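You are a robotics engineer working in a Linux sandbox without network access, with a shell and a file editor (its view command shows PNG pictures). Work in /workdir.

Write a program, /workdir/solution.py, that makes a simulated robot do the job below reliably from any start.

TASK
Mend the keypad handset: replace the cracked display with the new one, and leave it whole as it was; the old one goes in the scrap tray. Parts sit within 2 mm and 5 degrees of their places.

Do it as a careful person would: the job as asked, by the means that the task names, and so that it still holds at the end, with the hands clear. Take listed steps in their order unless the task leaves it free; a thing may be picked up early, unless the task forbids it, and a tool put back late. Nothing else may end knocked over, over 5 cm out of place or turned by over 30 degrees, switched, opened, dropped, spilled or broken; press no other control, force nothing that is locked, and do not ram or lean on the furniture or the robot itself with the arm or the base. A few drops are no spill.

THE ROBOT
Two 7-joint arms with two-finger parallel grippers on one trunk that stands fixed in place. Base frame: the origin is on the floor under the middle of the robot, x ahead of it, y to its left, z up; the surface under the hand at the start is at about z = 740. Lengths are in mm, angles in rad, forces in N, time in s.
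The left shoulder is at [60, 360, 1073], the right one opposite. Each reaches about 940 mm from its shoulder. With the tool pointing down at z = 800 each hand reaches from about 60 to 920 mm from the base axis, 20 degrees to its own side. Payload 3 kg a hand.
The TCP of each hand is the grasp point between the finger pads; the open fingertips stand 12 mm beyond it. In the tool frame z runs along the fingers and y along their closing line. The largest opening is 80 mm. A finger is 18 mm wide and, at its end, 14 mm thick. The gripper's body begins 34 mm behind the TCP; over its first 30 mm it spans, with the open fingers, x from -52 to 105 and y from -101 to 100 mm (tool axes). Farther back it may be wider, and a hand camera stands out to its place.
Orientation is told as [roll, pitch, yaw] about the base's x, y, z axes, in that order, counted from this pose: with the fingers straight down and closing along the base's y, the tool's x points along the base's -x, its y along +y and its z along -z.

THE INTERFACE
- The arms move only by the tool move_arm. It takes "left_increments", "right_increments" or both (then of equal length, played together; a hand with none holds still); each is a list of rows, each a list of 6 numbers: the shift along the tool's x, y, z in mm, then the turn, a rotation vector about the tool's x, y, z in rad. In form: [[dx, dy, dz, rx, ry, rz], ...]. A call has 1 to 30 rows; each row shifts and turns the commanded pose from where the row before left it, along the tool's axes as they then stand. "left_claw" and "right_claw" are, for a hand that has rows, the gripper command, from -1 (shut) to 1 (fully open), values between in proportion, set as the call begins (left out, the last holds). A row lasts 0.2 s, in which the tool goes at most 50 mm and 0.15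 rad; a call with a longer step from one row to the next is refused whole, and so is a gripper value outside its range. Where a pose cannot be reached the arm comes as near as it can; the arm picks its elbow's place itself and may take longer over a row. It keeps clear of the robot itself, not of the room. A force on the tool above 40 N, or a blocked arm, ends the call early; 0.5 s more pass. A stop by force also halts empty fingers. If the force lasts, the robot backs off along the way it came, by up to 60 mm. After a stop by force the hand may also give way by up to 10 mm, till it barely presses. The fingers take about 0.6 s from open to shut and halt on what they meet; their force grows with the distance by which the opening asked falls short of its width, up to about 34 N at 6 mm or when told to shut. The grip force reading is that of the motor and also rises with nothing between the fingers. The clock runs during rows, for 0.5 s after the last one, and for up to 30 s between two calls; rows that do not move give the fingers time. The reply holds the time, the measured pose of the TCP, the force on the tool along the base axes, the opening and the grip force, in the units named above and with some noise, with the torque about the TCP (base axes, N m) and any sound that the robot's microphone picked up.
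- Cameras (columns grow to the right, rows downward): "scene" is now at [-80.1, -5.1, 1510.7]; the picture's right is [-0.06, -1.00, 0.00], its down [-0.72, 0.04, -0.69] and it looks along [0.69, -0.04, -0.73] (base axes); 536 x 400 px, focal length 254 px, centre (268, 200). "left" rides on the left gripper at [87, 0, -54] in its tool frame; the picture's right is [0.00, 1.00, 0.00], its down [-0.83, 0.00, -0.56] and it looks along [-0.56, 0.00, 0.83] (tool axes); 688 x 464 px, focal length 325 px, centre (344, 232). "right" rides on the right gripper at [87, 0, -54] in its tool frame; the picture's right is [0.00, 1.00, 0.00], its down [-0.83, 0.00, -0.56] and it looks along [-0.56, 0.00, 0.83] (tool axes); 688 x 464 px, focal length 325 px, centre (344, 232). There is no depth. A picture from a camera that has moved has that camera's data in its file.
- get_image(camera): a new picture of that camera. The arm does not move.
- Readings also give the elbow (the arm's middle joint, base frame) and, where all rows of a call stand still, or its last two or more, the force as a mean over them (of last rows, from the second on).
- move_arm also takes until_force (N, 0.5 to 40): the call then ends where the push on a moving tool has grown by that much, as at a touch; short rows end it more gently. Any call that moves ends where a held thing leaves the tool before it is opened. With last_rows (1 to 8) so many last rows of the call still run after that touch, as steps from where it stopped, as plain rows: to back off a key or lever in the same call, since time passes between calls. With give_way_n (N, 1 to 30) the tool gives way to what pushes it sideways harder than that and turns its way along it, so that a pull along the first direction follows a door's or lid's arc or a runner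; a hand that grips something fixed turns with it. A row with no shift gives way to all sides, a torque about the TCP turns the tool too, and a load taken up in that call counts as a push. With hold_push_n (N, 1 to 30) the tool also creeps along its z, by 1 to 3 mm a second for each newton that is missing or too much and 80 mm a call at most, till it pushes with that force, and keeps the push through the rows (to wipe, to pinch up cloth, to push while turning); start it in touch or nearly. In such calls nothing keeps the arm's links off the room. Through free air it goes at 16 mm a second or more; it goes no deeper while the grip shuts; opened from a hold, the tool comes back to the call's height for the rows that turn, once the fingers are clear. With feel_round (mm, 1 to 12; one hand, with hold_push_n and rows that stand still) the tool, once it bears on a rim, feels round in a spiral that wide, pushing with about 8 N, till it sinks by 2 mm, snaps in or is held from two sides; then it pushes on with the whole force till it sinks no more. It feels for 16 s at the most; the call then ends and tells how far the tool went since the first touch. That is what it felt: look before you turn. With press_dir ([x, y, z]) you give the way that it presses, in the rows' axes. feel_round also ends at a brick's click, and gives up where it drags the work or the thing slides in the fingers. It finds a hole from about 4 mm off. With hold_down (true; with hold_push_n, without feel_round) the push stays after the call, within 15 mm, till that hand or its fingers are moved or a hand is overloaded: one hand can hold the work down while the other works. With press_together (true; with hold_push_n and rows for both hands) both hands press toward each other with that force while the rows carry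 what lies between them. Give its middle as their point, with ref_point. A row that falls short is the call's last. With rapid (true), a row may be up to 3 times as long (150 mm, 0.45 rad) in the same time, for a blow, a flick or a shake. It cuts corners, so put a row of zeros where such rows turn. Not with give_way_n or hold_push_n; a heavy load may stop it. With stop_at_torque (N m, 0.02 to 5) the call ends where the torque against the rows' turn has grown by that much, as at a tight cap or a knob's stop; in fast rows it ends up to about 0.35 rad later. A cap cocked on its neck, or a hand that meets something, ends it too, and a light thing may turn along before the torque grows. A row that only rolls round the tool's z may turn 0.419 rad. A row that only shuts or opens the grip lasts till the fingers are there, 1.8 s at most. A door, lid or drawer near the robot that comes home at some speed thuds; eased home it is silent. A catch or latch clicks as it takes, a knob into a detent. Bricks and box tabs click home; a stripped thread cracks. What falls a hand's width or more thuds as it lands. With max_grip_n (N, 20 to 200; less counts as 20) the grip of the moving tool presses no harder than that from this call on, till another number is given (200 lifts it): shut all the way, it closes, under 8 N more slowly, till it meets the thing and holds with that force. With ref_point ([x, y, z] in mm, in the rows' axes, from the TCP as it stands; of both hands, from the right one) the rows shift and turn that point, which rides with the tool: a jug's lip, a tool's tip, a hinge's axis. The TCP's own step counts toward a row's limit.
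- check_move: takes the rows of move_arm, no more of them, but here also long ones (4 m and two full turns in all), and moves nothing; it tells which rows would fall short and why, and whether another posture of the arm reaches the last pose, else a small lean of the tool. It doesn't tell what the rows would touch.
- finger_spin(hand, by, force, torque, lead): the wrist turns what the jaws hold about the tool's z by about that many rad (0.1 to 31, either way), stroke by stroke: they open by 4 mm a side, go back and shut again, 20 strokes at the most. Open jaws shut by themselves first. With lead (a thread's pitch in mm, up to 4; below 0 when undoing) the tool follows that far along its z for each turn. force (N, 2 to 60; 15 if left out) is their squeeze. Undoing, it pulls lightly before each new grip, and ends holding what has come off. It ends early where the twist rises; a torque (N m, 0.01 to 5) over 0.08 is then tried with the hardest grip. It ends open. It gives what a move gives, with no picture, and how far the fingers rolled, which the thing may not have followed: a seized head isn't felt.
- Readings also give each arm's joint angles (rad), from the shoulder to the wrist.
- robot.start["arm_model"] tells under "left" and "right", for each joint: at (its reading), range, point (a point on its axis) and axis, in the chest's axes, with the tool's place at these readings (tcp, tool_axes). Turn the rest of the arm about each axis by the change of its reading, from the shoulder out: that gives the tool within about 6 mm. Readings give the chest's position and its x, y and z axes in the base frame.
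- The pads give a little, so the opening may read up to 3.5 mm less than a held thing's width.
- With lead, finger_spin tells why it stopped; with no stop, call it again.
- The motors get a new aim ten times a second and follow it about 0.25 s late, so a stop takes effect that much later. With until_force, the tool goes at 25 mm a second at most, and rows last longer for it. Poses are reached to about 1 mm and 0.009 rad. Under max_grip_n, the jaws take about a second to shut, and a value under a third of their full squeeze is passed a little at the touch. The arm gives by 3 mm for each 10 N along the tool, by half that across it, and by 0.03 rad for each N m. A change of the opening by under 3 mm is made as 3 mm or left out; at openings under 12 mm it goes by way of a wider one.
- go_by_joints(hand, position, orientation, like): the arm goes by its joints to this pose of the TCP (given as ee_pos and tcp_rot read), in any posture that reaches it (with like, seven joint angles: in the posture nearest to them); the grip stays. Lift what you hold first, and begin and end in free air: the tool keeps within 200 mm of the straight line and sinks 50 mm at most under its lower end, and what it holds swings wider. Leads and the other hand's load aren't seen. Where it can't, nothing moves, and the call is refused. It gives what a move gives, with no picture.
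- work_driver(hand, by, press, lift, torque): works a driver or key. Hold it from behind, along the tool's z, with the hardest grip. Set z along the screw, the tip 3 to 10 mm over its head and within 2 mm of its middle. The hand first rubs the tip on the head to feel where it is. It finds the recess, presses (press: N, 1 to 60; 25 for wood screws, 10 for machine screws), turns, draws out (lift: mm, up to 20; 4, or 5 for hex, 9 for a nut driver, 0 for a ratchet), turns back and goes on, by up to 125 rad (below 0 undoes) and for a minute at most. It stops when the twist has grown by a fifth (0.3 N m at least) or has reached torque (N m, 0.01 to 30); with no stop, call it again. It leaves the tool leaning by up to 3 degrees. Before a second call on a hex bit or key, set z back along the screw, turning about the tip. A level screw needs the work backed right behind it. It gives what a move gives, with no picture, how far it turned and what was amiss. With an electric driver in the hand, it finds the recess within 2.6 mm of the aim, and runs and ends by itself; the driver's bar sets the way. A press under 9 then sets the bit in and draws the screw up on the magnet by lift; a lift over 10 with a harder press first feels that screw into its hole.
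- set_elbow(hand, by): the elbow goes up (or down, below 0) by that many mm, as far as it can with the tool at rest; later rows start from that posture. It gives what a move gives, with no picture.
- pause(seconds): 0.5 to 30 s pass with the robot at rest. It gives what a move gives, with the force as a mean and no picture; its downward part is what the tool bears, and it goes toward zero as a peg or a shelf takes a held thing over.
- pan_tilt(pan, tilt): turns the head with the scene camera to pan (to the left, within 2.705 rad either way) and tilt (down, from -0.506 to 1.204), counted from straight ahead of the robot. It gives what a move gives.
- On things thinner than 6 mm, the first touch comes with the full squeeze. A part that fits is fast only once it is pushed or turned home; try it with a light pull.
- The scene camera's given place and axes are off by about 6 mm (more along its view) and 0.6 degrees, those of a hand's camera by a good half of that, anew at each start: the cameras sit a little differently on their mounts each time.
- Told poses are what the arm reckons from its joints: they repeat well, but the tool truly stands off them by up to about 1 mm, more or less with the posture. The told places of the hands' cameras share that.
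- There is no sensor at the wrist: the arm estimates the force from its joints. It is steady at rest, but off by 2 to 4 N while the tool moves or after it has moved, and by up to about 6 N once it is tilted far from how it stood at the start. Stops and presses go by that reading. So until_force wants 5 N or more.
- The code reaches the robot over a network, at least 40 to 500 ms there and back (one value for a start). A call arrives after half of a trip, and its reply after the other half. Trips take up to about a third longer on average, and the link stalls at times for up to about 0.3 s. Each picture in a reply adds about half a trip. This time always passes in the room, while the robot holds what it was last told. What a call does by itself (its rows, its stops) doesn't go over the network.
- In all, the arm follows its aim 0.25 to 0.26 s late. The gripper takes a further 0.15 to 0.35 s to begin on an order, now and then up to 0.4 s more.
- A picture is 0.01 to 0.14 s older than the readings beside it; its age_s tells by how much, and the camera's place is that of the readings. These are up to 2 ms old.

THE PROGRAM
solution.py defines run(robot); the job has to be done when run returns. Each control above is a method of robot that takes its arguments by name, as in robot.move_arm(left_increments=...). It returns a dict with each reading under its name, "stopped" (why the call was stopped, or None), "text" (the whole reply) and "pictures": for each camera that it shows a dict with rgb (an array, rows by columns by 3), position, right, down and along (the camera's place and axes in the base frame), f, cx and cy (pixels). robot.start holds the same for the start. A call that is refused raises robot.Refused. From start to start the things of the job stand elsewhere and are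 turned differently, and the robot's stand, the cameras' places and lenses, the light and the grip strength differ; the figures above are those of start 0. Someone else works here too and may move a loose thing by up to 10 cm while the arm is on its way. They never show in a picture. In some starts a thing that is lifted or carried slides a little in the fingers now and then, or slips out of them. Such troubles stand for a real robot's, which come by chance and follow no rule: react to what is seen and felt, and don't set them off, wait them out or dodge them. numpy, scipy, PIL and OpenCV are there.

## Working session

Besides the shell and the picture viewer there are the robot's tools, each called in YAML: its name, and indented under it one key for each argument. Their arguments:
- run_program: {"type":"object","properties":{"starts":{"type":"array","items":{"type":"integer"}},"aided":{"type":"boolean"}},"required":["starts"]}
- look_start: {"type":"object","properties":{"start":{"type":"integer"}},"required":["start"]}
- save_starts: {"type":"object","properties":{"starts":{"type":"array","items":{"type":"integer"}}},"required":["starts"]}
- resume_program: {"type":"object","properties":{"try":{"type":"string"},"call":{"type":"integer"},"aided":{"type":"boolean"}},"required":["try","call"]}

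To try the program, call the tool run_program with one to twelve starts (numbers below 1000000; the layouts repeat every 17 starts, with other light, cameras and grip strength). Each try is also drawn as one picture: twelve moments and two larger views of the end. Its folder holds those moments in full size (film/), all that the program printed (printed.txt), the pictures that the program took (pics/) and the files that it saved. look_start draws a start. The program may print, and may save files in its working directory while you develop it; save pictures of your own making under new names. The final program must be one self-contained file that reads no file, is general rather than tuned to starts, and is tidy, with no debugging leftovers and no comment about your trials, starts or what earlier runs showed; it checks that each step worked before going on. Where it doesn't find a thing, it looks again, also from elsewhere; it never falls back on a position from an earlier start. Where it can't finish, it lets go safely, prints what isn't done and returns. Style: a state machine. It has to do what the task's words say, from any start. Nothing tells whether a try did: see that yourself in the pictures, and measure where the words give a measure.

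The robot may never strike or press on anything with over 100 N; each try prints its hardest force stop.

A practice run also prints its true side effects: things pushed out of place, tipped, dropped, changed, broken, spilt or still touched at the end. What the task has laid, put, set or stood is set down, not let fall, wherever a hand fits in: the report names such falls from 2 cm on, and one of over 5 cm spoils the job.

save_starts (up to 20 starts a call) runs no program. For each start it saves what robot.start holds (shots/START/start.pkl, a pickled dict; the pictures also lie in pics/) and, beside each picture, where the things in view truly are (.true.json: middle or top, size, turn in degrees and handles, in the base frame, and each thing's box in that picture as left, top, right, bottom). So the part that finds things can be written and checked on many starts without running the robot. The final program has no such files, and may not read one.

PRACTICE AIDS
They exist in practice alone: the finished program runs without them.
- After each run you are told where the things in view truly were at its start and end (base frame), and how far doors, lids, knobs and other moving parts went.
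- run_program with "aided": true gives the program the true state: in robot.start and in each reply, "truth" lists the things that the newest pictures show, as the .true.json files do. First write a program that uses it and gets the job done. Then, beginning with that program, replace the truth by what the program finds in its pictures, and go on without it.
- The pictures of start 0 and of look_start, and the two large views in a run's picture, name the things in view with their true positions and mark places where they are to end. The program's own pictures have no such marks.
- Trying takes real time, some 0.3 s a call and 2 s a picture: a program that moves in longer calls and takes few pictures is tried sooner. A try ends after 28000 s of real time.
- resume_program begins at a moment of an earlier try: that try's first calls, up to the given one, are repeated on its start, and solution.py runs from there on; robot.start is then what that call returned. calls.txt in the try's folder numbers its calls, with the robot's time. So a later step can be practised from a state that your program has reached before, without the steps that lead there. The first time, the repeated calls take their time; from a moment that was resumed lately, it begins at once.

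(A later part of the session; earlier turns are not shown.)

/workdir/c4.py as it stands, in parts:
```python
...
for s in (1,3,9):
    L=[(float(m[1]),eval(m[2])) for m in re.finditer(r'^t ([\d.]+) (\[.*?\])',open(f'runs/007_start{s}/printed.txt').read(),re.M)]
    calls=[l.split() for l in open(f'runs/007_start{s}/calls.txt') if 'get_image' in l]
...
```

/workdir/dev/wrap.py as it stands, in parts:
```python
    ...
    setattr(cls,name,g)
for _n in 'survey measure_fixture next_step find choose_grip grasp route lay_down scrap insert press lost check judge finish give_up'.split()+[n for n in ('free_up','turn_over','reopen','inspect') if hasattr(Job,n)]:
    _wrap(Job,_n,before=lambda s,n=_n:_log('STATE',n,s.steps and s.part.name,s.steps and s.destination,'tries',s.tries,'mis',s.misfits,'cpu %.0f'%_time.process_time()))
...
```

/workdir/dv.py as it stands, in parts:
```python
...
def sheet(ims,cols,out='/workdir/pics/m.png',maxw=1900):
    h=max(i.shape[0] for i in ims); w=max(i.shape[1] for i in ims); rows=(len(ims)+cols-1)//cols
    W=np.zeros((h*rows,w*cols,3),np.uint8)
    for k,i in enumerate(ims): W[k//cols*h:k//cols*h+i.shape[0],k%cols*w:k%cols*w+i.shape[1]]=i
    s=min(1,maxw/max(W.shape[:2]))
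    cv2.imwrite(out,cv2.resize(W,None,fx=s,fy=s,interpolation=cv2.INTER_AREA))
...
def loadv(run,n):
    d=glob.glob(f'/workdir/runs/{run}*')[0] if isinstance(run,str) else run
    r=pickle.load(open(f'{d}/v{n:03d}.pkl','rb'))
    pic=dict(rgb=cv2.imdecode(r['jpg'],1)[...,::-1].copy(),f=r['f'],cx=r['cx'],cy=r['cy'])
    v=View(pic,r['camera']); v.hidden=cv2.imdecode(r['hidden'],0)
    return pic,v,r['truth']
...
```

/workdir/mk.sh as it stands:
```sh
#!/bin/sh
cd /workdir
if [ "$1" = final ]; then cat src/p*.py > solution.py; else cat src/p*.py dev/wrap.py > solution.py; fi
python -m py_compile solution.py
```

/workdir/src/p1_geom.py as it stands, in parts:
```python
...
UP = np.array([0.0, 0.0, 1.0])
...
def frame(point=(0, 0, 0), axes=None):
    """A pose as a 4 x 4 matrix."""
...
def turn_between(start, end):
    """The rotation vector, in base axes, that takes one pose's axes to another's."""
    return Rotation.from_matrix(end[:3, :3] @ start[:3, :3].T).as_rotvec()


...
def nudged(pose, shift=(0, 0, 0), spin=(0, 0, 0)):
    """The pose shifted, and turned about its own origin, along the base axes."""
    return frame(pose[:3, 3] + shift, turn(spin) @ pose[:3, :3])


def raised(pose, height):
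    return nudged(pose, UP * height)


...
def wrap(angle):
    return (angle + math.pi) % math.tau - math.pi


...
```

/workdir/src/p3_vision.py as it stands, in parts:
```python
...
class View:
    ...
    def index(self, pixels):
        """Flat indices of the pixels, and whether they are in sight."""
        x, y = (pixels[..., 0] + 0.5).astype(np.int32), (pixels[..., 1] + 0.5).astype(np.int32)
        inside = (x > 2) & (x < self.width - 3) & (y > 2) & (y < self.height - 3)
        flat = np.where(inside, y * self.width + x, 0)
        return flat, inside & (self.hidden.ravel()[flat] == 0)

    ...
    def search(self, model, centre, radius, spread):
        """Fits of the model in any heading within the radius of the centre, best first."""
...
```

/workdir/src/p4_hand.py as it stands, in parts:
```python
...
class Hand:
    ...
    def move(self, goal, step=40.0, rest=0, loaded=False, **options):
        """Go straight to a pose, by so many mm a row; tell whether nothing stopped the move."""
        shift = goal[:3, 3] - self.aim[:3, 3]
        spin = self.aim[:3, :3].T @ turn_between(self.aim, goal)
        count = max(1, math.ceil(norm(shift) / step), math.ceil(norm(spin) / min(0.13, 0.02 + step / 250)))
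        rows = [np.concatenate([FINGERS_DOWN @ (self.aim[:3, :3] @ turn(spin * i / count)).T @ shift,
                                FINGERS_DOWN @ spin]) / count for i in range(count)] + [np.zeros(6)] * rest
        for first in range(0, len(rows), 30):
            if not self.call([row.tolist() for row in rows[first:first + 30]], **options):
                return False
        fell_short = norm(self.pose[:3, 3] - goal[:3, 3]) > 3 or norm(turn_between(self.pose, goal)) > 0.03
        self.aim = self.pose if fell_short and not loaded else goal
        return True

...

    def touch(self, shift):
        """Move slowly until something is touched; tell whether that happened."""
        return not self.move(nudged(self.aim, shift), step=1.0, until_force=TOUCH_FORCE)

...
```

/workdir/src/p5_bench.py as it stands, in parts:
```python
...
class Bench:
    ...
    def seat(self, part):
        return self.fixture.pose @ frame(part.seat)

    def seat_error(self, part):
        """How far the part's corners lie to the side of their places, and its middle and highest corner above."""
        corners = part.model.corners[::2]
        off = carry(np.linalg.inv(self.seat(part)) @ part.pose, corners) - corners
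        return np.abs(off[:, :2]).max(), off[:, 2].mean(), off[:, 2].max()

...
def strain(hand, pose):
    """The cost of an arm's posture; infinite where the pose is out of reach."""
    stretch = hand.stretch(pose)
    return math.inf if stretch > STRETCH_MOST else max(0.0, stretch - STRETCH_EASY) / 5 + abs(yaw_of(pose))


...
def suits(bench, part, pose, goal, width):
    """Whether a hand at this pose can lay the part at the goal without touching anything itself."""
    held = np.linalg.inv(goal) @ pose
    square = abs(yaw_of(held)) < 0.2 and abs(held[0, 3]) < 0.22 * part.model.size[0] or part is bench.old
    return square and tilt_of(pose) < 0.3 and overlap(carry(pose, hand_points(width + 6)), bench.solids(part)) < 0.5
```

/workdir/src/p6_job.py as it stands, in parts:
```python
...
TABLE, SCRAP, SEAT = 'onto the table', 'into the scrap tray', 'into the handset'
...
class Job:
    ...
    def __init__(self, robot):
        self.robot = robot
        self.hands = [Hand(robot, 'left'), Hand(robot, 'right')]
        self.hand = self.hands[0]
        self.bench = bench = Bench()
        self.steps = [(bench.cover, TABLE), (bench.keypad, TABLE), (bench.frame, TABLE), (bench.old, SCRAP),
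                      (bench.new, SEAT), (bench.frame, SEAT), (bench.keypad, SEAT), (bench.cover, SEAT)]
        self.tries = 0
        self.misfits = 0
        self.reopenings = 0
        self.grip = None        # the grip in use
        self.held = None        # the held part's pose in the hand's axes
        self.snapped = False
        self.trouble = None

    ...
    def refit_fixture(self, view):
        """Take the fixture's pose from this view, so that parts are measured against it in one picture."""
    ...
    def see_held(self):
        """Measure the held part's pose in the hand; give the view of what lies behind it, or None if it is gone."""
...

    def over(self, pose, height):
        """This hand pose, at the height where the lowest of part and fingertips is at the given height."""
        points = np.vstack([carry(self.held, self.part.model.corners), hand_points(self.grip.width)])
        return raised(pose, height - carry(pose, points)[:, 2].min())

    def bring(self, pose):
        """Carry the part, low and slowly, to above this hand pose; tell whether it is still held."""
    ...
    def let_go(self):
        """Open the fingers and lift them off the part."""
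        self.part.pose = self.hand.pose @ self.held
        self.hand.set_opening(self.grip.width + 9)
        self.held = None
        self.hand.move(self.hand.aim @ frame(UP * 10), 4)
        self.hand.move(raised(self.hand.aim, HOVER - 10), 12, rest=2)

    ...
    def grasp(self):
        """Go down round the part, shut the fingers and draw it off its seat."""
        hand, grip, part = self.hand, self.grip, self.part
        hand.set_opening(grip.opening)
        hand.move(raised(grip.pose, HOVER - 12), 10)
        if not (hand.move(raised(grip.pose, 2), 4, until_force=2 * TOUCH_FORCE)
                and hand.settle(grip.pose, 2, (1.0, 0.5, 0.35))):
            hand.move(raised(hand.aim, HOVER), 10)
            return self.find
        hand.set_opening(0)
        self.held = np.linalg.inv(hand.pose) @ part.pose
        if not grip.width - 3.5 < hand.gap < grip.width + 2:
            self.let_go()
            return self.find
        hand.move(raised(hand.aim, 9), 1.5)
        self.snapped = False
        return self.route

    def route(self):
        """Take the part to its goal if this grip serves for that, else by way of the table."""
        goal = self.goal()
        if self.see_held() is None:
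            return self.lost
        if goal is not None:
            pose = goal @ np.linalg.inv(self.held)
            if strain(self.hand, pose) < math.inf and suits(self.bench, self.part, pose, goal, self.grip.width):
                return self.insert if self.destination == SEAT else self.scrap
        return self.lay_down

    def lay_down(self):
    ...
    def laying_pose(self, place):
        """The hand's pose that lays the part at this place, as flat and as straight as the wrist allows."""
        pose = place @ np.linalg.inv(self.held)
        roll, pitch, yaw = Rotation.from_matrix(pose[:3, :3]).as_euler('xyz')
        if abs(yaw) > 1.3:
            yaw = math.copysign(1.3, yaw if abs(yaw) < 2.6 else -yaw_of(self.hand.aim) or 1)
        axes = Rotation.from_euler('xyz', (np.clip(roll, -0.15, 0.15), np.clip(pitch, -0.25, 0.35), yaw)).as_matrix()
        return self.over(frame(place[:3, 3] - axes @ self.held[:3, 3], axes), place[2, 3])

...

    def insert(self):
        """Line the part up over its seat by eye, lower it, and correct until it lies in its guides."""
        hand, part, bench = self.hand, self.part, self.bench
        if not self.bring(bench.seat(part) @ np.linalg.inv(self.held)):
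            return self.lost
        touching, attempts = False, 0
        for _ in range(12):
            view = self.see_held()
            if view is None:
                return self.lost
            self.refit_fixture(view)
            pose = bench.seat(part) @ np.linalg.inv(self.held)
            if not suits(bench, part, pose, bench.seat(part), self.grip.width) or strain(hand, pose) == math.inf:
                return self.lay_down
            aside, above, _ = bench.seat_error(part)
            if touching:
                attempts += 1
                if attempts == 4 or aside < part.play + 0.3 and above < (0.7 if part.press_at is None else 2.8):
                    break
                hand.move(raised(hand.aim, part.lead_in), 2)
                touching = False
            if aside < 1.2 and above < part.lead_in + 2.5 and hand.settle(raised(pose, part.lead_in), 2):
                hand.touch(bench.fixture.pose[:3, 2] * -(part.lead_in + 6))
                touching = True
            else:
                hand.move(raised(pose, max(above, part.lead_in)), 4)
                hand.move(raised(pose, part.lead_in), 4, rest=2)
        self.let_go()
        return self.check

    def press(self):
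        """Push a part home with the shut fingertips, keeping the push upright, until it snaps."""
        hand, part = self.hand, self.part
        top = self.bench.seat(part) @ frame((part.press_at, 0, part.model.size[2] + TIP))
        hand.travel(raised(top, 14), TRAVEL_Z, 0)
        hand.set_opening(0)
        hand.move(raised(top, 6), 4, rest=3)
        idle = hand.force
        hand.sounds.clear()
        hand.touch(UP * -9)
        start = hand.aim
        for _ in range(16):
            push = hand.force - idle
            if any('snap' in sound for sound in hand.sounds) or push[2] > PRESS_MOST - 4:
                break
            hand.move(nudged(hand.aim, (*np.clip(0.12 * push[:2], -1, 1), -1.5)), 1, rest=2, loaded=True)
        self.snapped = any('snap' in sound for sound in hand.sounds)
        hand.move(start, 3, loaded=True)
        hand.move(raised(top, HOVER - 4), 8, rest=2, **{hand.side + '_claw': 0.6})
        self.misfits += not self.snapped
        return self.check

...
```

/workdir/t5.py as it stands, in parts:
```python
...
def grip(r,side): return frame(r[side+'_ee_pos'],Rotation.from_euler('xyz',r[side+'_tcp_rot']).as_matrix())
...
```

```bash
cd /workdir; python - <<'E'
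p='src/p4_hand.py'; s=open(p).read()
i=s.index("        fell_short = "); j=s.index("    def touch(")
s=s[:i]+'''        self.aim = goal
        if not loaded:
            self.follow_readings()
        return True

    def follow_readings(self):
        """Take into the aim what the readings show beyond the arm's finest step, so that no error builds up."""
        shift, spin = (self.pose - self.aim)[:3, 3], turn_between(self.aim, self.pose)
        self.aim = nudged(self.aim, shift - np.clip(shift, -0.45, 0.45), spin - np.clip(spin, -0.004, 0.004))

    def settle(self, goal, step=8.0, within=(0.4, 0.4, 0.7)):
        """Move, then trim the aim until the readings are as near to the goal as the arm can get."""
        target = goal
        for _ in range(5):
            if not self.move(target, step, rest=1):
                return False
            error = (goal - self.pose)[:3, 3]
            if np.all(np.abs(error) <= within):
                break
            target = frame(self.aim[:3, 3] + np.where(np.abs(error) > within, 0.8 * error, 0), goal[:3, :3])
        return True

'''+s[j:]
open(p,'w').write(s)
p='src/p6_job.py'; s=open(p).read()
i=s.index("    def insert(self)"); j=s.index("    def press(self)")
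s=s[:i]+'''    def carry_in(self):
        """Carry the part to above its seat."""
        self.landings = 0
        return self.line_up if self.bring(self.hand_for(self.goal())) else self.lost

    def line_up(self):
        """Look at part and handset together, and correct the hand until the part hangs right over its guides."""
        part = self.part
        for _ in range(4):
            if (view := self.see_held()) is None:
                return self.lost
            self.refit_fixture(view)
            if not self.grip_serves():
                return self.lay_down
            aside, above, _ = self.bench.seat_error(part)
            if aside < part.play - 0.2 and above < part.lead_in + 1.5:
                break
            if not self.hand.settle(raised(self.hand_for(self.goal()), part.lead_in), 4):
                return self.lost
        return self.lower_in

    def lower_in(self):
        """Lower the part until it bears; let go if it lies in its guides, else lift it and line it up anew."""
        hand, part = self.hand, self.part
        hand.touch(UP * -(part.lead_in + 6))
        if (view := self.see_held()) is None:
            return self.lost
        self.refit_fixture(view)
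        aside, above, _ = self.bench.seat_error(part)
        self.landings += 1
        if aside < part.play + 0.3 and above < (0.7 if part.press_at is None else 2.8) or self.landings >= 4:
            self.let_go()
            return self.check
        hand.move(raised(hand.aim, part.lead_in), 2, rest=1)
        return self.line_up

'''+s[j:]
s=s.replace('''        goal = self.goal()
        if self.see_held() is None:
            return self.lost
        if goal is not None:
            pose = goal @ np.linalg.inv(self.held)
            if strain(self.hand, pose) < math.inf and suits(self.bench, self.part, pose, goal, self.grip.width):
                return self.insert if self.destination == SEAT else self.scrap
        return self.lay_down
''','''        if self.see_held() is None:
            return self.lost
        if self.destination != TABLE and self.grip_serves():
            return self.carry_in if self.destination == SEAT else self.scrap
        return self.lay_down
''')
s=s.replace('''    def over(self, pose, height):''','''    def hand_for(self, place):
        """The hand's pose that has the held part at this place."""
        return place @ np.linalg.inv(self.held)

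    def grip_serves(self):
        """Whether the part can be put at its goal as it is held now."""
        goal = self.goal()
        pose = self.hand_for(goal)
        return strain(self.hand, pose) < math.inf and suits(self.bench, self.part, pose, goal, self.grip.width)

    def over(self, pose, height):''')
s=s.replace('''        pose = place @ np.linalg.inv(self.held)
        roll, pitch, yaw = Rotation.from_matrix(pose[:3, :3]).as_euler('xyz')
''','''        roll, pitch, yaw = Rotation.from_matrix(self.hand_for(place)[:3, :3]).as_euler('xyz')
''')
s=s.replace("        self.reopenings = 0\n","        self.landings = 0\n")
s=s.replace("hand.settle(grip.pose, 2, (1.0, 0.5, 0.35))","hand.settle(grip.pose, 2, (1.0, 0.6, 0.5))")
open(p,'w').write(s)
p='dev/wrap.py'; s=open(p).read()
s=s.replace("scrap insert press","scrap carry_in line_up lower_in press")
open(p,'w').write(s)
E
./mk.sh; grep -B0 "heard" runs/011_start0/log.txt | cut -c1-150
cat > st.py <<'E'
# short summary of runs: python st.py 012
import sys,glob,re
for d in sorted(sum((glob.glob(f'/workdir/runs/{r}_start*') for r in sys.argv[1:]),[]),key=lambda d:(d.split('/')[-1][:3],int(d.split('start')[-1]))):
    try: L=open(d+'/log.txt').read().splitlines()
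    except Exception: print(d,'no log'); continue
    out=[]; last=None
    ab=dict(survey='',measure_fixture='',next_step='',find='f',choose_grip='c',grasp='G',route='',lay_down='T',scrap='S',carry_in='',line_up='l',lower_in='v',press='P',lost='!LOST',check='',judge='',finish=' DONE',give_up=' GIVEUP')
    for l in L:
        if l.startswith('STATE'):
            w=l.split(); key=re.sub(r' tries.*','',' '.join(w[2:]))
            if key!=last and w[1]!='finish':
                out.append(' | '+{'front':'cov','keypad':'key','display':'frm','cracked':'old','new':'new'}.get(w[2],w[2])+':'); last=key
            out.append(ab.get(w[1],'<'+w[1]+'>'))
        elif 'spot' in l and ' False' in l: out.append('?')
        elif 'Traceback' in l: out.append(' CRASH')
    t=[re.search(r' t ([\d.]+)',l).group(1) for l in L if '      mv' in l]
    print(d.split('/')[-1],'t',t[-1] if t else 0,''.join(out))
E
python st.py 011
```

```text
      mv r 6  t 35.7 [664.3, -86.0, 791.0] [0.3 0.5 0. ] F [-0.3, 2.1, -0.2] gap 47.4  heard: pop
--
      mv r 5 {'right_claw': -1.0} t 92.0 [663.9, -85.7, 781.7] [ 0.2  0.3 -0.1] F [0.3, 1.8, 0.0] gap 43.4  heard: pop
--
      mv l 4  t 520.3 [664.9, -83.7, 787.2] [-0.4 -0.2  0.4] F [-1.2, 0.1, 12.8] gap 0.0  heard: snap
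--
      mv r 4  t 617.6 [669.4, -85.8, 788.7] [ 0.3 -0.3  0.3] F [-4.2, 0.2, 19.6] gap 0.0  heard: snap
011_start0 t 627.6  | cov:cGT | key:fcGT | frm:fcGT | old:fcGS | new:fcG<insert>TcG<insert> | frm:fcG<insert>cG<insert>cG<insert>cG<insert>cG<insert>P | key:fcG<insert> | cov:fcG<insert>P DONE
```

run_program:
  starts: [1,2,3,4,5,6]
  aided: true

```text
start 1: the program ran to its end; ended at 1164 s after 847 calls; force stops 0; side effects: none; picture: runs/012_start1/film.png
truly, at the start (base frame, mm): new display middle [583.0, -180.0, 756.0], turned -105.0 degrees; keypad middle [588.0, -35.0, 776.0], turned -90.0 degrees; phone body middle [614.0, -35.0, 767.0], turned -90.0 degrees; display frame middle [614.0, -35.0, 772.0], turned -90.0 degrees; front cover middle [614.0, -35.0, 773.0], turned -90.0 degrees; cracked display middle [638.0, -35.0, 771.0], turned -90.0 degrees; scrap tray top [599.0, 235.0, 744.0], turned -90.0 degrees; scrap tray middle [599.0, 235.0, 753.0], turned -90.0 degrees; red parts board middle [583.0, -180.0, 747.0], turned -105.0 degrees; leaflet middle [855.0, -120.0, 873.0], turned -106.0 degrees
truly, at the end (base frame, mm): new display middle [638.0, -35.0, 771.0], turned -90.0 degrees; keypad middle [588.0, -36.0, 776.0], turned -89.0 degrees; phone body middle [614.0, -35.0, 767.0], turned -90.0 degrees; display frame middle [614.0, -36.0, 772.0], turned -89.0 degrees; front cover middle [614.0, -35.0, 774.0], turned -89.0 degrees; cracked display middle [601.0, 234.0, 746.0], turned -90.0 degrees; scrap tray top [599.0, 235.0, 744.0], turned -90.0 degrees; scrap tray middle [599.0, 235.0, 753.0], turned -90.0 degrees
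Stopped because the front cover would not go into the handset. Not done: front cover into the handset.

start 2: the program ran to its end; ended at 482 s after 367 calls; force stops 0; side effects: none; picture: runs/012_start2/film.png
truly, at the start (base frame, mm): new display middle [728.0, -208.0, 756.0], turned -110.0 degrees; keypad middle [688.0, -35.0, 776.0], turned -90.0 degrees; phone body middle [714.0, -35.0, 767.0], turned -90.0 degrees; display frame middle [714.0, -35.0, 772.0], turned -90.0 degrees; front cover middle [714.0, -35.0, 773.0], turned -90.0 degrees; cracked display middle [738.0, -35.0, 771.0], turned -90.0 degrees; scrap tray top [699.0, 235.0, 744.0], turned -90.0 degrees; red parts board middle [728.0, -208.0, 747.0], turned -110.0 degrees; scrap tray middle [699.0, 235.0, 753.0], turned -90.0 degrees
truly, at the end (base frame, mm): new display middle [738.0, -35.0, 771.0], turned -90.0 degrees; keypad middle [688.0, -35.0, 776.0], turned -90.0 degrees; phone body middle [714.0, -35.0, 767.0], turned -90.0 degrees; display frame middle [714.0, -35.0, 772.0], turned -90.0 degrees; front cover middle [714.0, -35.0, 773.0], turned -90.0 degrees; cracked display middle [701.0, 235.0, 746.0], turned -90.0 degrees; scrap tray top [699.0, 235.0, 744.0], turned -90.0 degrees
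The new display is in, the handset is shut, and the cracked display lies in the scrap tray.

start 3: the program ran to its end; ended at 316 s after 214 calls; force stops 0; side effects: none; picture: runs/012_start3/film.png
truly, at the start (base frame, mm): new display middle [534.0, -171.0, 756.0], turned -72.0 degrees; keypad middle [638.0, 15.0, 776.0], turned -90.0 degrees; phone body middle [664.0, 15.0, 767.0], turned -90.0 degrees; display frame middle [664.0, 15.0, 772.0], turned -90.0 degrees; front cover middle [664.0, 15.0, 773.0], turned -90.0 degrees; cracked display middle [688.0, 15.0, 771.0], turned -90.0 degrees; scrap tray top [649.0, 285.0, 744.0], turned -90.0 degrees; red parts board middle [534.0, -171.0, 747.0], turned -72.0 degrees; scrap tray middle [649.0, 285.0, 753.0], turned -90.0 degrees
truly, at the end (base frame, mm): new display middle [688.0, 15.0, 771.0], turned -90.0 degrees; keypad middle [638.0, 15.0, 776.0], turned -90.0 degrees; phone body middle [664.0, 15.0, 767.0], turned -90.0 degrees; display frame middle [664.0, 15.0, 772.0], turned -90.0 degrees; front cover middle [664.0, 15.0, 773.0], turned -91.0 degrees; cracked display middle [652.0, 284.0, 746.0], turned -90.0 degrees; scrap tray top [649.0, 285.0, 744.0], turned -90.0 degrees; scrap tray middle [649.0, 285.0, 753.0], turned -90.0 degrees; red parts board middle [534.0, -171.0, 747.0], turned -72.0 degrees
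The keypad slipped out of the fingers.
The new display is in, the handset is shut, and the cracked display lies in the scrap tray.

start 4: the program ran to its end; ended at 703 s after 430 calls; force stops 0; side effects: none; picture: runs/012_start4/film.png
truly, at the start (base frame, mm): new display middle [617.0, -211.0, 756.0], turned -61.0 degrees; keypad middle [638.0, -85.0, 776.0], turned -90.0 degrees; phone body middle [664.0, -85.0, 767.0], turned -90.0 degrees; display frame middle [664.0, -85.0, 772.0], turned -90.0 degrees; front cover middle [664.0, -85.0, 773.0], turned -90.0 degrees; cracked display middle [688.0, -85.0, 771.0], turned -90.0 degrees; scrap tray top [649.0, 185.0, 744.0], turned -90.0 degrees; red parts board middle [617.0, -211.0, 747.0], turned -61.0 degrees; scrap tray middle [649.0, 185.0, 753.0], turned -90.0 degrees
truly, at the end (base frame, mm): new display middle [688.0, -85.0, 771.0], turned -90.0 degrees; keypad middle [589.0, 0.0, 742.0], turned -83.0 degrees; phone body middle [664.0, -85.0, 767.0], turned -90.0 degrees; display frame middle [664.0, -85.0, 772.0], turned -90.0 degrees; front cover middle [470.0, -89.0, 744.0], turned -90.0 degrees; cracked display middle [653.0, 186.0, 746.0], turned -89.0 degrees; scrap tray top [649.0, 185.0, 744.0], turned -90.0 degrees
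The front cover slipped out of the fingers.
The keypad slipped out of the fingers.
Stopped because the keypad would not go into the handset. Not done: keypad into the handset; front cover into the handset.

start 5: the program ran to its end; ended at 384 s after 256 calls; force stops 0; side effects: none; picture: runs/012_start5/film.png
truly, at the start (base frame, mm): new display middle [641.0, -189.0, 756.0], turned -88.0 degrees; keypad middle [688.0, 15.0, 776.0], turned -90.0 degrees; phone body middle [714.0, 15.0, 767.0], turned -90.0 degrees; display frame middle [714.0, 15.0, 772.0], turned -90.0 degrees; front cover middle [714.0, 15.0, 773.0], turned -90.0 degrees; cracked display middle [738.0, 15.0, 771.0], turned -90.0 degrees; scrap tray top [699.0, 285.0, 744.0], turned -90.0 degrees; red parts board middle [641.0, -189.0, 747.0], turned -88.0 degrees; scrap tray middle [699.0, 285.0, 753.0], turned -90.0 degrees
truly, at the end (base frame, mm): new display middle [738.0, 15.0, 771.0], turned -90.0 degrees; keypad middle [688.0, 15.0, 776.0], turned -90.0 degrees; phone body middle [714.0, 15.0, 767.0], turned -90.0 degrees; display frame middle [714.0, 15.0, 772.0], turned -90.0 degrees; front cover middle [714.0, 15.0, 773.0], turned -90.0 degrees; cracked display middle [701.0, 284.0, 746.0], turned -90.0 degrees; scrap tray top [699.0, 285.0, 744.0], turned -90.0 degrees
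The new display is in, the handset is shut, and the cracked display lies in the scrap tray.

start 6: the program ran to its end; ended at 405 s after 267 calls; force stops 0; side effects: none; picture: runs/012_start6/film.png
truly, at the start (base frame, mm): new display middle [676.0, -303.0, 756.0], turned -122.0 degrees; keypad middle [738.0, -85.0, 776.0], turned -90.0 degrees; phone body middle [764.0, -85.0, 767.0], turned -90.0 degrees; display frame middle [764.0, -85.0, 772.0], turned -90.0 degrees; front cover middle [764.0, -85.0, 773.0], turned -90.0 degrees; cracked display middle [788.0, -85.0, 771.0], turned -90.0 degrees; scrap tray top [749.0, 185.0, 744.0], turned -90.0 degrees; scrap tray middle [749.0, 185.0, 753.0], turned -90.0 degrees; red parts board middle [676.0, -303.0, 747.0], turned -122.0 degrees
truly, at the end (base frame, mm): new display middle [788.0, -85.0, 771.0], turned -90.0 degrees; keypad middle [738.0, -85.0, 776.0], turned -90.0 degrees; phone body middle [764.0, -85.0, 767.0], turned -90.0 degrees; front cover middle [764.0, -85.0, 773.0], turned -90.0 degrees; cracked display middle [751.0, 185.0, 746.0], turned -75.0 degrees; scrap tray top [749.0, 185.0, 744.0], turned -90.0 degrees
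The cracked display slipped out of the fingers.
The keypad slipped out of the fingers.
The new display is in, the handset is shut, and the cracked display lies in the scrap tray.
```

```bash
cd /workdir; python st.py 012; grep "heard" runs/012_start1/log.txt | cut -c1-150; awk '/STATE carry_in display frame/{c++} c>=1' runs/012_start1/log.txt | cut -c1-160 | head -90
```

```text
012_start1 t 1163.5  | cov:cGT | key:fcGT | frm:fcGT | old:fcGS | new:fcGlv | frm:fcGlvP | key:fcGlv | cov:fcGlvPcGlvlvlvlvcGlvlvlvlvcGlvlvlvlvcGlvlvlvlvPcGlvlvlvlvcGlvlvlvlvcGlvlvlvlvcGlvlvlvlvcGlvlvlvlvcGlvlvlvlvcGlvlvlvlvcGlvlvlvlvcGlvlvlvlvc GIVEUP
012_start2 t 482.5  | cov:cGT | key:fcGT | frm:fcGT | old:fcGS | new:fcGlvlvlvlv | frm:fcGlvP | key:fcGlv | cov:fcGlvlvlvcGlvlvcGlvlvlvlvcGlvcGlvP DONE
012_start3 t 316.2  | cov:cGT | key:fcGT!LOSTf | frm:fcGT | old:fcGS | new:fcGlv | frm:fcGlvP | key:fcGlv | cov:fcGlvP DONE
012_start4 t 703.4  | cov:cGT!LOSTfcGT | key:fcGT!LOSTfcGf | frm:fcGT | old:fcGS | new:fcGlv | frm:fcGlvP | key:fcfcfcfcfcfcfcfcfcfcfcfcfcfcfc GIVEUP
012_start5 t 384.4  | cov:cGT | key:fcGT | frm:fcGT | old:fcGS | new:fcGlv | frm:fcGlvP | key:fcGlvlvlvlvcGlv | cov:fcGlvP DONE
012_start6 t 404.8  | cov:cGT | key:fcGT | frm:fcGT | old:fcGT!LOSTfcGS | new:fcGlvlv | frm:fcGlvP | key:fcG!LOSTfcGlv | cov:fcGlvP DONE
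      mv r 6  t 23.7 [614.3, -35.8, 791.6] [-0.1  0.  -0.1] F [1.5, -0.9, -0.3] gap 47.5  heard: pop
      mv r 6  t 91.0 [614.6, -36.1, 791.3] [ 0.1 -0.1 -0.1] F [0.3, -2.2, -0.3] gap 43.4  heard: pop
      mv l 4  t 241.7 [614.3, -34.3, 788.2] [-0.1 -0.5  0. ] F [-2.3, 2.0, 12.3] gap 0.0  heard: snap
      mv l 4  t 334.2 [621.2, -34.1, 789.9] [-0.2 -0.5 -0.1] F [-3.6, 3.1, 19.0] gap 0.0  heard: snap
      mv l 6  t 350.6 [614.4, -34.3, 793.0] [0.1 0.1 1.2] F [-2.6, 0.6, -0.5] gap 47.5  heard: pop
      mv l 4  t 598.1 [621.6, -34.3, 789.9] [ 0.1 -0.3 -0.2] F [-5.3, 4.8, 17.8] gap 0.0  heard: snap
      mv l 6  t 614.6 [613.9, -34.3, 792.4] [ 0.3 -0.1  1.5] F [-0.1, -0.9, 1.0] gap 47.5  heard: pop
STATE carry_in display frame into the handset tries 1 mis 0 cpu 16
      mv l 6  t 210.1 [434.5, -154.2, 793.5] [ 0.  -0.1  0.1] F [-0.3, 0.6, -2.3] gap 43.4 
      mv l 18  t 214.5 [615.1, -34.7, 794.0] [ 0.1 -0.1  0. ] F [-0.5, -0.8, -0.9] gap 43.4 
STATE line_up display frame into the handset tries 1 mis 0 cpu 16
    pic 29 left
        TRUTH display frame [614.0, -35.0, 783.0] 0.0 0
    held True [-0.22 0.02 -13.23 | -0.0 -0.2 0.1] m0.96 s0.95 n1
    fixture [614.91 -34.29 741.06 | 0.1 -0.4 0.0] m0.98 s0.48 n1 rel [0.26 -0.10 10.62 | -0.1 0.1 0.1] err 0.29 10.62 10.79
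      mv l 3  t 216.6 [614.9, -34.6, 789.2] [ 0.1 -0.1  0. ] F [-0.8, -1.4, 1.6] gap 43.4 
    pic 30 left
        TRUTH display frame [614.0, -35.0, 778.0] 0.0 0
    held True [-0.26 0.03 -13.21 | 0.0 -0.2 0.1] m0.96 s0.95 n1
    fixture [614.98 -34.31 740.88 | 0.2 -0.3 0.0] m0.95 s0.66 n1 rel [0.06 -0.05 6.15 | -0.1 0.0 0.1] err 0.11 6.15 6.23
STATE lower_in display frame into the handset tries 1 mis 0 cpu 17
      mv l 12 {'until_force': 5.0} t 220.0 [615.4, -35.0, 784.1] [0.1 0.  0. ] F [-1.2, 0.0, 0.0] gap 43.4 stopped in row 9 (left hand): the force on the tool c
    pic 31 left
        TRUTH display frame [614.0, -36.0, 773.0] 0.0 0
    held True [-0.23 0.02 -13.24 | -0.0 -0.2 0.0] m0.95 s0.95 n1
    fixture [614.73 -34.48 740.81 | 0.1 -0.3 -0.0] m0.92 s0.64 n1 rel [0.49 -0.36 1.03 | -0.1 0.1 0.1] err 0.52 1.03 1.16
      mv l 5 {'left_claw': 0.32} t 222.8 [615.4, -35.1, 784.1] [0.1 0.  0. ] F [-0.8, -0.6, -0.3] gap 53.3 
      mv l 3  t 224.2 [614.8, -34.6, 793.6] [0.1 0.  0. ] F [-0.5, 1.3, -1.1] gap 53.3 
      mv l 4  t 225.7 [615.2, -34.8, 816.2] [0.1 0.  0. ] F [-1.9, -0.1, -0.6] gap 53.3 
STATE check display frame into the handset tries 1 mis 0 cpu 18
    pic 32 left
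        TRUTH display frame [614.0, -35.0, 774.0] 1.0 2
    fixture [614.80 -34.39 740.83 | 0.1 -0.1 -0.0] m0.90 s0.99 n1 
    spot display frame True [615.01 -34.59 771.72 | -0.1 -2.1 0.7] m0.97 s1.00 n1 rel [0.24 -0.14 1.89 | -0.2 -2.0 0.7] err 0.78 1.89 3.79
STATE judge display frame into the handset tries 1 mis 0 cpu 18
STATE press display frame into the handset tries 1 mis 0 cpu 18
      mv l 4 {'left_claw': -1.0} t 228.1 [614.2, -34.0, 800.4] [ 0.  -0.3  0. ] F [-0.5, 0.6, 1.6] gap 0.0 
      mv l 5 {'left_claw': -1.0} t 229.8 [614.2, -34.0, 800.5] [ 0.  -0.3  0. ] F [-0.5, 0.6, 1.5] gap 0.0 
      mv l 6  t 231.7 [614.3, -34.4, 792.3] [ 0.  -0.3  0. ] F [-0.7, -0.9, 1.0] gap 0.0 
      mv l 9 {'until_force': 5.0} t 234.0 [614.2, -34.5, 789.6] [ 0.1 -0.3  0. ] F [-0.2, -0.3, 1.5] gap 0.0 stopped in row 7 (left hand): the force on the tool
      mv l 4  t 235.5 [614.2, -34.5, 789.5] [ 0.  -0.3  0. ] F [-1.3, 0.7, 5.1] gap 0.0 
      mv l 4  t 237.0 [614.3, -34.5, 789.4] [-0.1 -0.3  0. ] F [-1.9, -0.6, 6.6] gap 0.0 
      mv l 4  t 238.6 [614.3, -34.5, 789.4] [-0.1 -0.3  0. ] F [-2.6, 0.1, 8.5] gap 0.0 
      mv l 4  t 240.1 [614.3, -34.5, 789.3] [-0.1 -0.4 -0.1] F [-4.3, 1.3, 12.4] gap 0.0 
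      mv l 4  t 241.7 [614.3, -34.3, 788.2] [-0.1 -0.5  0. ] F [-2.3, 2.0, 12.3] gap 0.0  heard: snap
      mv l 3  t 243.0 [614.2, -34.5, 788.9] [ 0.1 -0.3  0. ] F [-0.4, 0.0, 0.8] gap 0.0 
      mv l 6 {'left_claw': 0.6} t 244.9 [614.6, -34.4, 814.7] [ 0.  -0.4  0.1] F [0.1, 0.5, -1.2] gap 64.4 
STATE check display frame into the handset tries 1 mis 0 cpu 18
    pic 33 left
        TRUTH display frame [614.0, -35.0, 772.0] 0.0 0
    fixture [614.92 -34.31 740.74 | 0.1 -0.1 0.0] m0.88 s1.00 n1 
    spot display frame True [614.93 -34.32 769.88 | 0.0 -0.0 0.4] m0.98 s1.00 n1 rel [0.05 0.02 0.14 | -0.0 0.0 0.3] err 0.34 0.14 0.19
STATE judge display frame into the handset tries 1 mis 0 cpu 19
STATE next_step display frame into the handset tries 1 mis 0 cpu 19
STATE find keypad into the handset tries 0 mis 0 cpu 19
      mv l 1  t 246.6 [615.5, -34.2, 819.3] [ 0.  -0.3  0.1] F [-0.4, -1.0, -0.9] gap 64.4 
      mv l 8 {'left_claw': 1.0} t 249.0 [411.2, 70.3, 879.7] [ 0.   0.  -0.3] F [-1.5, -0.9, 0.3] gap 79.9 
    pic 34 left
    spot keypad True [449.61 70.00 741.07 | -0.3 0.1 0.2] m0.94 s1.00 n1 
STATE judge keypad into the handset tries 0 mis 0 cpu 19
STATE choose_grip keypad into the handset tries 0 mis 0 cpu 19
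    grip ('left', '[449.63 70.08 754.77 | -0.3 0.1 0.2]', 38, 50, np.float64(0.0), 413)
      mv l 2 {'left_claw': 0.25} t 251.1 [449.0, 70.2, 820.1] [-0.3  0.1  0.2] F [-1.8, -0.2, 1.0] gap 50.0 
      mv l 5 {'left_claw': 0.25} t 252.9 [449.8, 70.6, 787.0] [-0.3  0.1  0.2] F [0.1, -0.3, 1.7] gap 50.0 
    pic 35 left
    spot keypad True [449.70 70.22 740.14 | -0.2 0.0 0.3] m0.98 s1.00 n1 
    grip ('left', '[449.71 70.27 753.84 | -0.2 0.0 0.3]', 38, 50, np.float64(0.0), 413)
STATE grasp keypad into the handset tries 1 mis 0 cpu 19
      mv l 5 {'left_claw': 0.25} t 255.1 [449.7, 70.6, 787.0] [-0.3  0.1  0.2] F [0.2, -0.3, 1.8] gap 50.0 
      mv l 2  t 256.3 [449.8, 70.9, 773.4] [-0.3  0.1  0.2] F [-1.1, -1.5, 1.5] gap 50.0 
      mv l 5 {'until_force': 10.0} t 258.0 [450.0, 70.4, 756.1] [-0.3  0.1  0.2] F [-1.4, 0.3, 0.3] gap 50.0 
      mv l 2  t 259.1 [450.2, 70.5, 753.9] [-0.3  0.1  0.2] F [-0.4, 1.0, 0.0] gap 50.0 
      mv l 5 {'left_claw': -1.0} t 261.3 [450.3, 70.5, 754.3] [-0.3  0.1  0.2] F [-0.4, 0.9, -0.9] gap 36.8 
      mv l 6  t 263.2 [449.8, 71.0, 763.1] [-0.3  0.1  0.2] F [-0.9, -0.1, -1.5] gap 36.8 
STATE route keypad into the handset tries 1 mis 0 cpu 19
    pic 36 left
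        TRUTH keypad [449.0, 70.0, 751.0] 0.0 0
    held True [-0.32 0.09 -13.90 | 0.2 -0.3 0.2] m0.95 s0.90 n1
STATE carry_in keypad into the handset tries 1 mis 0 cpu 19
      mv l 6  t 265.7 [449.9, 70.6, 794.8] [-0.3  0.1  0.2] F [-0.4, -2.2, -0.6] gap 36.8 
      mv l 15  t 269.4 [588.9, -34.5, 794.4] [-0.2  0.2 -0.3] F [-2.4, 0.6, -1.7] gap 36.8 
STATE line_up keypad into the handset tries 1 mis 0 cpu 19
    pic 37 left
        TRUTH keypad [588.0, -35.0, 782.0] 0.0 0
    held True [-0.37 0.13 -13.90 | 0.4 -0.3 0.2] m0.92 s0.90 n1
    fixture [614.57 -34.44 740.75 | 0.1 -0.1 -0.0] m0.78 s0.63 n1 rel [-0.34 0.14 5.68 | 0.1 -0.1 -0.0] err 0.36 5.68 5.76
      mv l 2  t 271.2 [588.8, -34.5, 791.4] [-0.2  0.1 -0.3] F [-1.8, 1.0, 0.0] gap 36.8 
    pic 38 left
        TRUTH keypad [588.0, -35.0, 779.0] 0.0 0
    held True [-0.38 0.13 -13.88 | 0.3 -0.3 0.2] m0.92 s0.90 n1
    fixture [614.78 -34.41 740.66 | 0.1 -0.1 0.0] m0.78 s0.61 n1 rel [-0.37 0.14 2.79 | 0.0 -0.1 -0.1] err 0.41 2.79 2.84
STATE lower_in keypad into the handset tries 1 mis 0 cpu 20
      mv l 9 {'until_force': 5.0} t 274.1 [589.3, -34.8, 788.4] [-0.2  0.1 -0.3] F [-1.1, -0.4, 0.2] gap 36.8 stopped in row 7 (left hand): the force on the too
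    pic 39 left
        TRUTH keypad [588.0, -35.0, 776.0] 0.0 0
    held True [-0.45 0.13 -13.86 | 0.4 -0.1 0.3] m0.91 s0.90 n1
    fixture [614.75 -34.42 740.88 | 0.2 -0.1 0.0] m0.77 s0.61 n1 rel [-0.01 -0.13 -0.11 | -0.0 0.1 -0.1] err 0.16 -0.11 -0.06
```

```bash
cd /workdir; awk '/STATE carry_in front cover/{c++} c>=1' runs/012_start1/log.txt | cut -c1-160 | head -100
```

```text
STATE carry_in front cover into the handset tries 1 mis 0 cpu 21
      mv l 6  t 299.3 [420.1, -34.2, 797.8] [ 0.1 -0.2 -0.1] F [-0.1, 0.8, -0.7] gap 47.3 
      mv l 16  t 303.3 [614.7, -34.7, 798.3] [ 0.2 -0.3 -0.1] F [-2.0, 0.0, 0.4] gap 47.3 
STATE line_up front cover into the handset tries 1 mis 0 cpu 21
    pic 44 left
        TRUTH front cover [614.0, -35.0, 789.0] 0.0 0
    held True [-0.25 0.08 -13.35 | -0.2 0.1 0.0] m0.89 s0.90 n1
    fixture [614.90 -34.15 740.99 | 0.1 -0.4 -0.0] m1.00 s0.47 n1 rel [0.01 0.12 14.79 | -0.2 0.2 -0.1] err 0.18 14.79 15.09
      mv l 3  t 305.2 [614.7, -34.4, 794.2] [ 0.2 -0.2 -0.1] F [-0.3, -2.4, -0.1] gap 47.3 
    pic 45 left
        TRUTH front cover [613.0, -35.0, 785.0] 0.0 0
    held True [-0.32 0.10 -13.30 | -0.1 0.1 0.1] m0.92 s0.90 n1
    fixture [615.00 -34.39 741.24 | 0.2 -0.5 -0.0] m0.98 s0.46 n1 rel [-0.24 0.21 10.99 | -0.1 0.3 -0.0] err 0.26 10.99 11.34
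STATE lower_in front cover into the handset tries 1 mis 0 cpu 22
      mv l 17 {'until_force': 5.0} t 309.0 [615.2, -34.6, 783.9] [ 0.1 -0.3 -0.1] F [-1.2, 0.5, 1.0] gap 47.3 stopped in row 13 (left hand): the force on the to
    pic 46 left
        TRUTH front cover [614.0, -35.0, 774.0] 0.0 0
    held True [-0.45 0.02 -13.19 | -0.1 0.2 0.1] m0.88 s0.90 n1
    fixture [614.95 -34.46 741.20 | 0.2 -0.5 -0.0] m0.97 s0.44 n1 rel [0.19 -0.14 0.62 | -0.1 0.4 0.1] err 0.21 0.62 1.08
      mv l 5 {'left_claw': 0.43} t 311.5 [614.6, -34.4, 783.8] [ 0.3 -0.7  0. ] F [0.1, 0.4, -0.6] gap 57.3 
      mv l 3  t 312.8 [614.6, -34.5, 793.5] [ 0.3 -0.7  0. ] F [0.2, 0.1, -2.9] gap 57.3 
      mv l 4  t 314.4 [614.3, -34.6, 815.9] [ 0.3 -0.7  0. ] F [-1.0, -0.1, -0.3] gap 57.3 
STATE check front cover into the handset tries 1 mis 0 cpu 22
    pic 47 left
        TRUTH keypad [588.0, -36.0, 776.0] 2.0 0
        TRUTH display frame [614.0, -36.0, 772.0] 1.0 0
        TRUTH front cover [614.0, -35.0, 774.0] 1.0 0
    fixture [614.72 -34.14 740.74 | 0.1 -0.1 0.0] m0.86 s1.00 n1 
    spot front cover True [614.91 -34.12 771.02 | 0.3 0.1 1.4] m0.95 s1.00 n1 rel [0.26 0.07 1.28 | 0.2 0.2 1.4] err 1.44 1.28 1.54
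STATE judge front cover into the handset tries 1 mis 0 cpu 22
STATE press front cover into the handset tries 1 mis 0 cpu 22
      mv l 3 {'left_claw': -1.0} t 316.3 [621.2, -34.2, 804.2] [ 0.5 -0.4 -0.1] F [-1.2, -0.9, 0.7] gap 0.0 
      mv l 5 {'left_claw': -1.0} t 318.0 [621.2, -34.2, 804.0] [ 0.5 -0.4 -0.1] F [-1.2, -1.0, 0.6] gap 0.0 
      mv l 5  t 319.7 [621.5, -33.8, 795.9] [ 0.  -0.3 -0.1] F [-1.0, 1.0, -0.9] gap 0.0 
      mv l 9 {'until_force': 5.0} t 321.9 [621.4, -34.1, 791.0] [ 0.  -0.3 -0.1] F [-2.0, 1.1, 0.4] gap 0.0 stopped in row 7 (left hand): the force on the tool 
      mv l 4  t 323.4 [621.4, -34.2, 790.9] [ 0.  -0.3 -0.1] F [-2.0, 1.1, 2.6] gap 0.0 
      mv l 4  t 325.0 [621.4, -34.3, 790.8] [-0.1 -0.3 -0.1] F [-2.5, 1.6, 6.1] gap 0.0 
      mv l 4  t 326.5 [621.3, -34.4, 790.7] [-0.1 -0.4  0. ] F [-1.7, 1.7, 7.6] gap 0.0 
      mv l 4  t 328.0 [621.3, -34.5, 790.7] [-0.1 -0.4  0. ] F [-2.3, 2.3, 9.4] gap 0.0 
      mv l 4  t 329.6 [621.3, -34.4, 790.6] [-0.2 -0.4 -0.1] F [-3.4, 1.8, 12.8] gap 0.0 
      mv l 4  t 331.1 [621.5, -34.4, 790.5] [-0.2 -0.4 -0.1] F [-4.1, 2.2, 14.7] gap 0.0 
      mv l 4  t 332.6 [621.4, -34.4, 790.5] [-0.2 -0.5 -0.1] F [-2.7, 2.0, 15.9] gap 0.0 
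      mv l 4  t 334.2 [621.2, -34.1, 789.9] [-0.2 -0.5 -0.1] F [-3.6, 3.1, 19.0] gap 0.0  heard: snap
      mv l 5  t 335.9 [621.1, -34.1, 791.8] [ 0.  -0.3 -0.1] F [-0.2, -0.1, -0.9] gap 0.0 
      mv l 6 {'left_claw': 0.6} t 337.8 [620.7, -34.5, 818.3] [ 0.   0.1 -0.1] F [-0.7, 2.1, -0.8] gap 63.7 
STATE check front cover into the handset tries 1 mis 0 cpu 22
    pic 48 left
        TRUTH front cover [614.0, -35.0, 773.0] 1.0 0
    fixture [614.53 -34.24 740.84 | 0.0 -0.1 -0.0] m0.82 s1.00 n1 
    spot front cover True [614.39 -34.22 770.02 | 0.0 0.1 1.4] m0.92 s1.00 n1 rel [-0.07 0.02 0.18 | -0.0 0.2 1.4] err 1.38 0.18 0.39
STATE judge front cover into the handset tries 1 mis 0 cpu 23
STATE choose_grip front cover into the handset tries 1 mis 1 cpu 23
    grip ('left', '[614.41 -34.22 783.62 | 0.0 0.1 1.4]', 48, 60, np.float64(0.0), 598)
      mv l 3 {'left_claw': 0.5} t 339.7 [613.9, -33.5, 816.5] [0.  0.1 1.3] F [0.1, 0.4, -0.9] gap 59.6 
    pic 49 left
    fixture [614.87 -34.37 740.67 | 0.1 -0.1 -0.0] m0.91 s1.00 n1 
    spot front cover True [614.69 -34.35 769.80 | 0.0 0.1 1.3] m0.90 s1.00 n1 rel [-0.13 0.05 0.13 | -0.0 0.2 1.3] err 1.37 0.13 0.34
    grip ('left', '[614.72 -34.36 783.40 | 0.0 0.1 1.3]', 48, 60, np.float64(0.0), 599)
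STATE grasp front cover into the handset tries 2 mis 1 cpu 23
      mv l 5 {'left_claw': 0.5} t 342.1 [613.9, -33.5, 816.4] [0.  0.1 1.2] F [0.0, 0.3, -0.9] gap 59.6 
      mv l 2  t 343.2 [614.3, -34.2, 803.8] [0.  0.1 1.2] F [-0.7, 0.6, 0.8] gap 59.6 
      mv l 5 {'until_force': 10.0} t 344.9 [614.4, -33.8, 785.6] [0.  0.1 1.2] F [-1.3, 0.6, 1.7] gap 59.6 
      mv l 3  t 346.3 [614.6, -34.3, 783.5] [0.  0.1 1.2] F [-2.3, -1.4, 2.4] gap 59.6 
      mv l 5 {'left_claw': -1.0} t 348.6 [614.7, -34.6, 783.7] [0.1 0.1 1.2] F [-2.4, -1.3, 2.1] gap 47.5 
      mv l 6  t 350.6 [614.4, -34.3, 793.0] [0.1 0.1 1.2] F [-2.6, 0.6, -0.5] gap 47.5  heard: pop
STATE route front cover into the handset tries 2 mis 1 cpu 23
    pic 50 left
        TRUTH front cover [614.0, -35.0, 782.0] 1.0 0
    held True [0.26 0.13 -14.06 | -0.3 -0.1 -0.1] m0.79 s0.91 n1
STATE carry_in front cover into the handset tries 2 mis 1 cpu 23
      mv l 2  t 352.2 [614.7, -34.3, 799.6] [0.  0.1 1.3] F [-0.9, 1.0, -1.1] gap 47.5 
      mv l 3  t 353.5 [614.7, -34.4, 799.6] [0.5 0.  0.3] F [-2.0, -0.3, -1.4] gap 47.5 
STATE line_up front cover into the handset tries 2 mis 1 cpu 23
    pic 51 left
        TRUTH front cover [614.0, -35.0, 789.0] 0.0 0
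    held True [0.59 0.07 -14.32 | -0.1 -0.3 0.0] m0.86 s0.91 n1
    fixture [614.75 -34.15 741.03 | 0.1 -0.4 -0.0] m1.00 s0.47 n1 rel [0.63 0.12 14.94 | 0.4 0.1 0.3] err 0.75 14.94 15.22
      mv l 3  t 355.4 [614.0, -34.4, 795.1] [0.5 0.  0.3] F [-0.4, -1.5, -0.2] gap 47.5 
    pic 52 left
        TRUTH front cover [613.0, -35.0, 784.0] 0.0 0
    held True [0.53 0.06 -14.29 | -0.2 -0.3 0.0] m0.82 s0.91 n1
    fixture [614.80 -34.38 741.04 | 0.2 -0.5 0.0] m1.00 s0.46 n1 rel [-0.21 0.28 10.58 | 0.2 0.3 0.3] err 0.54 10.58 10.92
STATE lower_in front cover into the handset tries 2 mis 1 cpu 23
      mv l 17 {'until_force': 5.0} t 358.2 [613.9, -34.2, 790.0] [0.5 0.  0.3] F [0.3, -0.7, 1.7] gap 47.5 stopped in row 7 (left hand): the force on the tool c
    pic 53 left
        TRUTH front cover [613.0, -35.0, 779.0] 0.0 0
    held True [0.47 0.07 -14.27 | -0.1 -0.3 0.0] m0.83 s0.91 n1
    fixture [614.99 -34.26 741.03 | 0.1 -0.5 -0.0] m1.00 s0.44 n1 rel [-0.31 0.47 5.51 | 0.3 0.2 0.3] err 0.75 5.51 5.83
      mv l 7  t 360.9 [614.0, -34.5, 799.9] [0.5 0.  0.3] F [0.8, -1.0, -2.4] gap 47.5 
STATE line_up front cover into the handset tries 2 mis 1 cpu 24
    pic 54 left
        TRUTH front cover [613.0, -35.0, 789.0] 0.0 0
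    held True [0.60 0.08 -14.33 | -0.1 -0.3 0.0] m0.86 s0.91 n1
    fixture [614.79 -34.27 741.07 | 0.1 -0.5 -0.0] m1.00 s0.47 n1 rel [-0.02 0.46 15.19 | 0.3 0.2 0.3] err 0.76 15.19 15.56
      mv l 3  t 362.8 [613.3, -35.4, 794.7] [ 0.  -0.4 -0.3] F [-2.0, 1.3, -0.6] gap 47.5 
      mv l 2  t 363.9 [614.3, -34.3, 794.8] [ 0.  -0.4 -0.3] F [-0.5, -2.6, -1.3] gap 47.5 
      mv l 2  t 365.0 [614.2, -34.3, 794.8] [ 0.  -0.4 -0.3] F [-0.4, -2.6, -1.3] gap 47.5 
    pic 55 left
        TRUTH front cover [614.0, -35.0, 784.0] 0.0 0
    held True [0.36 0.09 -14.13 | -0.1 -0.2 -0.0] m0.86 s0.91 n1
```

```bash
cd /workdir; cat > sv.py <<'E'
# show saved views: python sv.py run_glob scale cols x0,x1,y0,y1 n n n
from dv import *
run,sc,cols,box=sys.argv[1],float(sys.argv[2]),int(sys.argv[3]),sys.argv[4]
ims=[]
for n in sys.argv[5:]:
    r=run
    if ':' in n: r,n=n.split(':')
    pic,v,t=loadv(glob.glob(f'/workdir/runs/{r}')[0].replace('/workdir/runs/',''),int(n)) if False else loadv(pathlib.Path(f'/workdir/runs/{r}'),int(n))
    im=pic['rgb'][::-1,::-1,::-1]
    if box!='all':
        x0,x1,y0,y1=map(int,box.split(',')); im=im[y0:y1,x0:x1]
    im=cv2.resize(im,None,fx=sc,fy=sc,interpolation=cv2.INTER_CUBIC); cv2.putText(im,n,(5,20),0,.7,(0,255,255),2); ims.append(im)
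sheet(ims,cols)
E
sed -i '1s/$/,pathlib/' dv.py; python sv.py 012_start1 2 3 200,490,110,464 33 40 46 47 50 53
```

```text
(no output)
```

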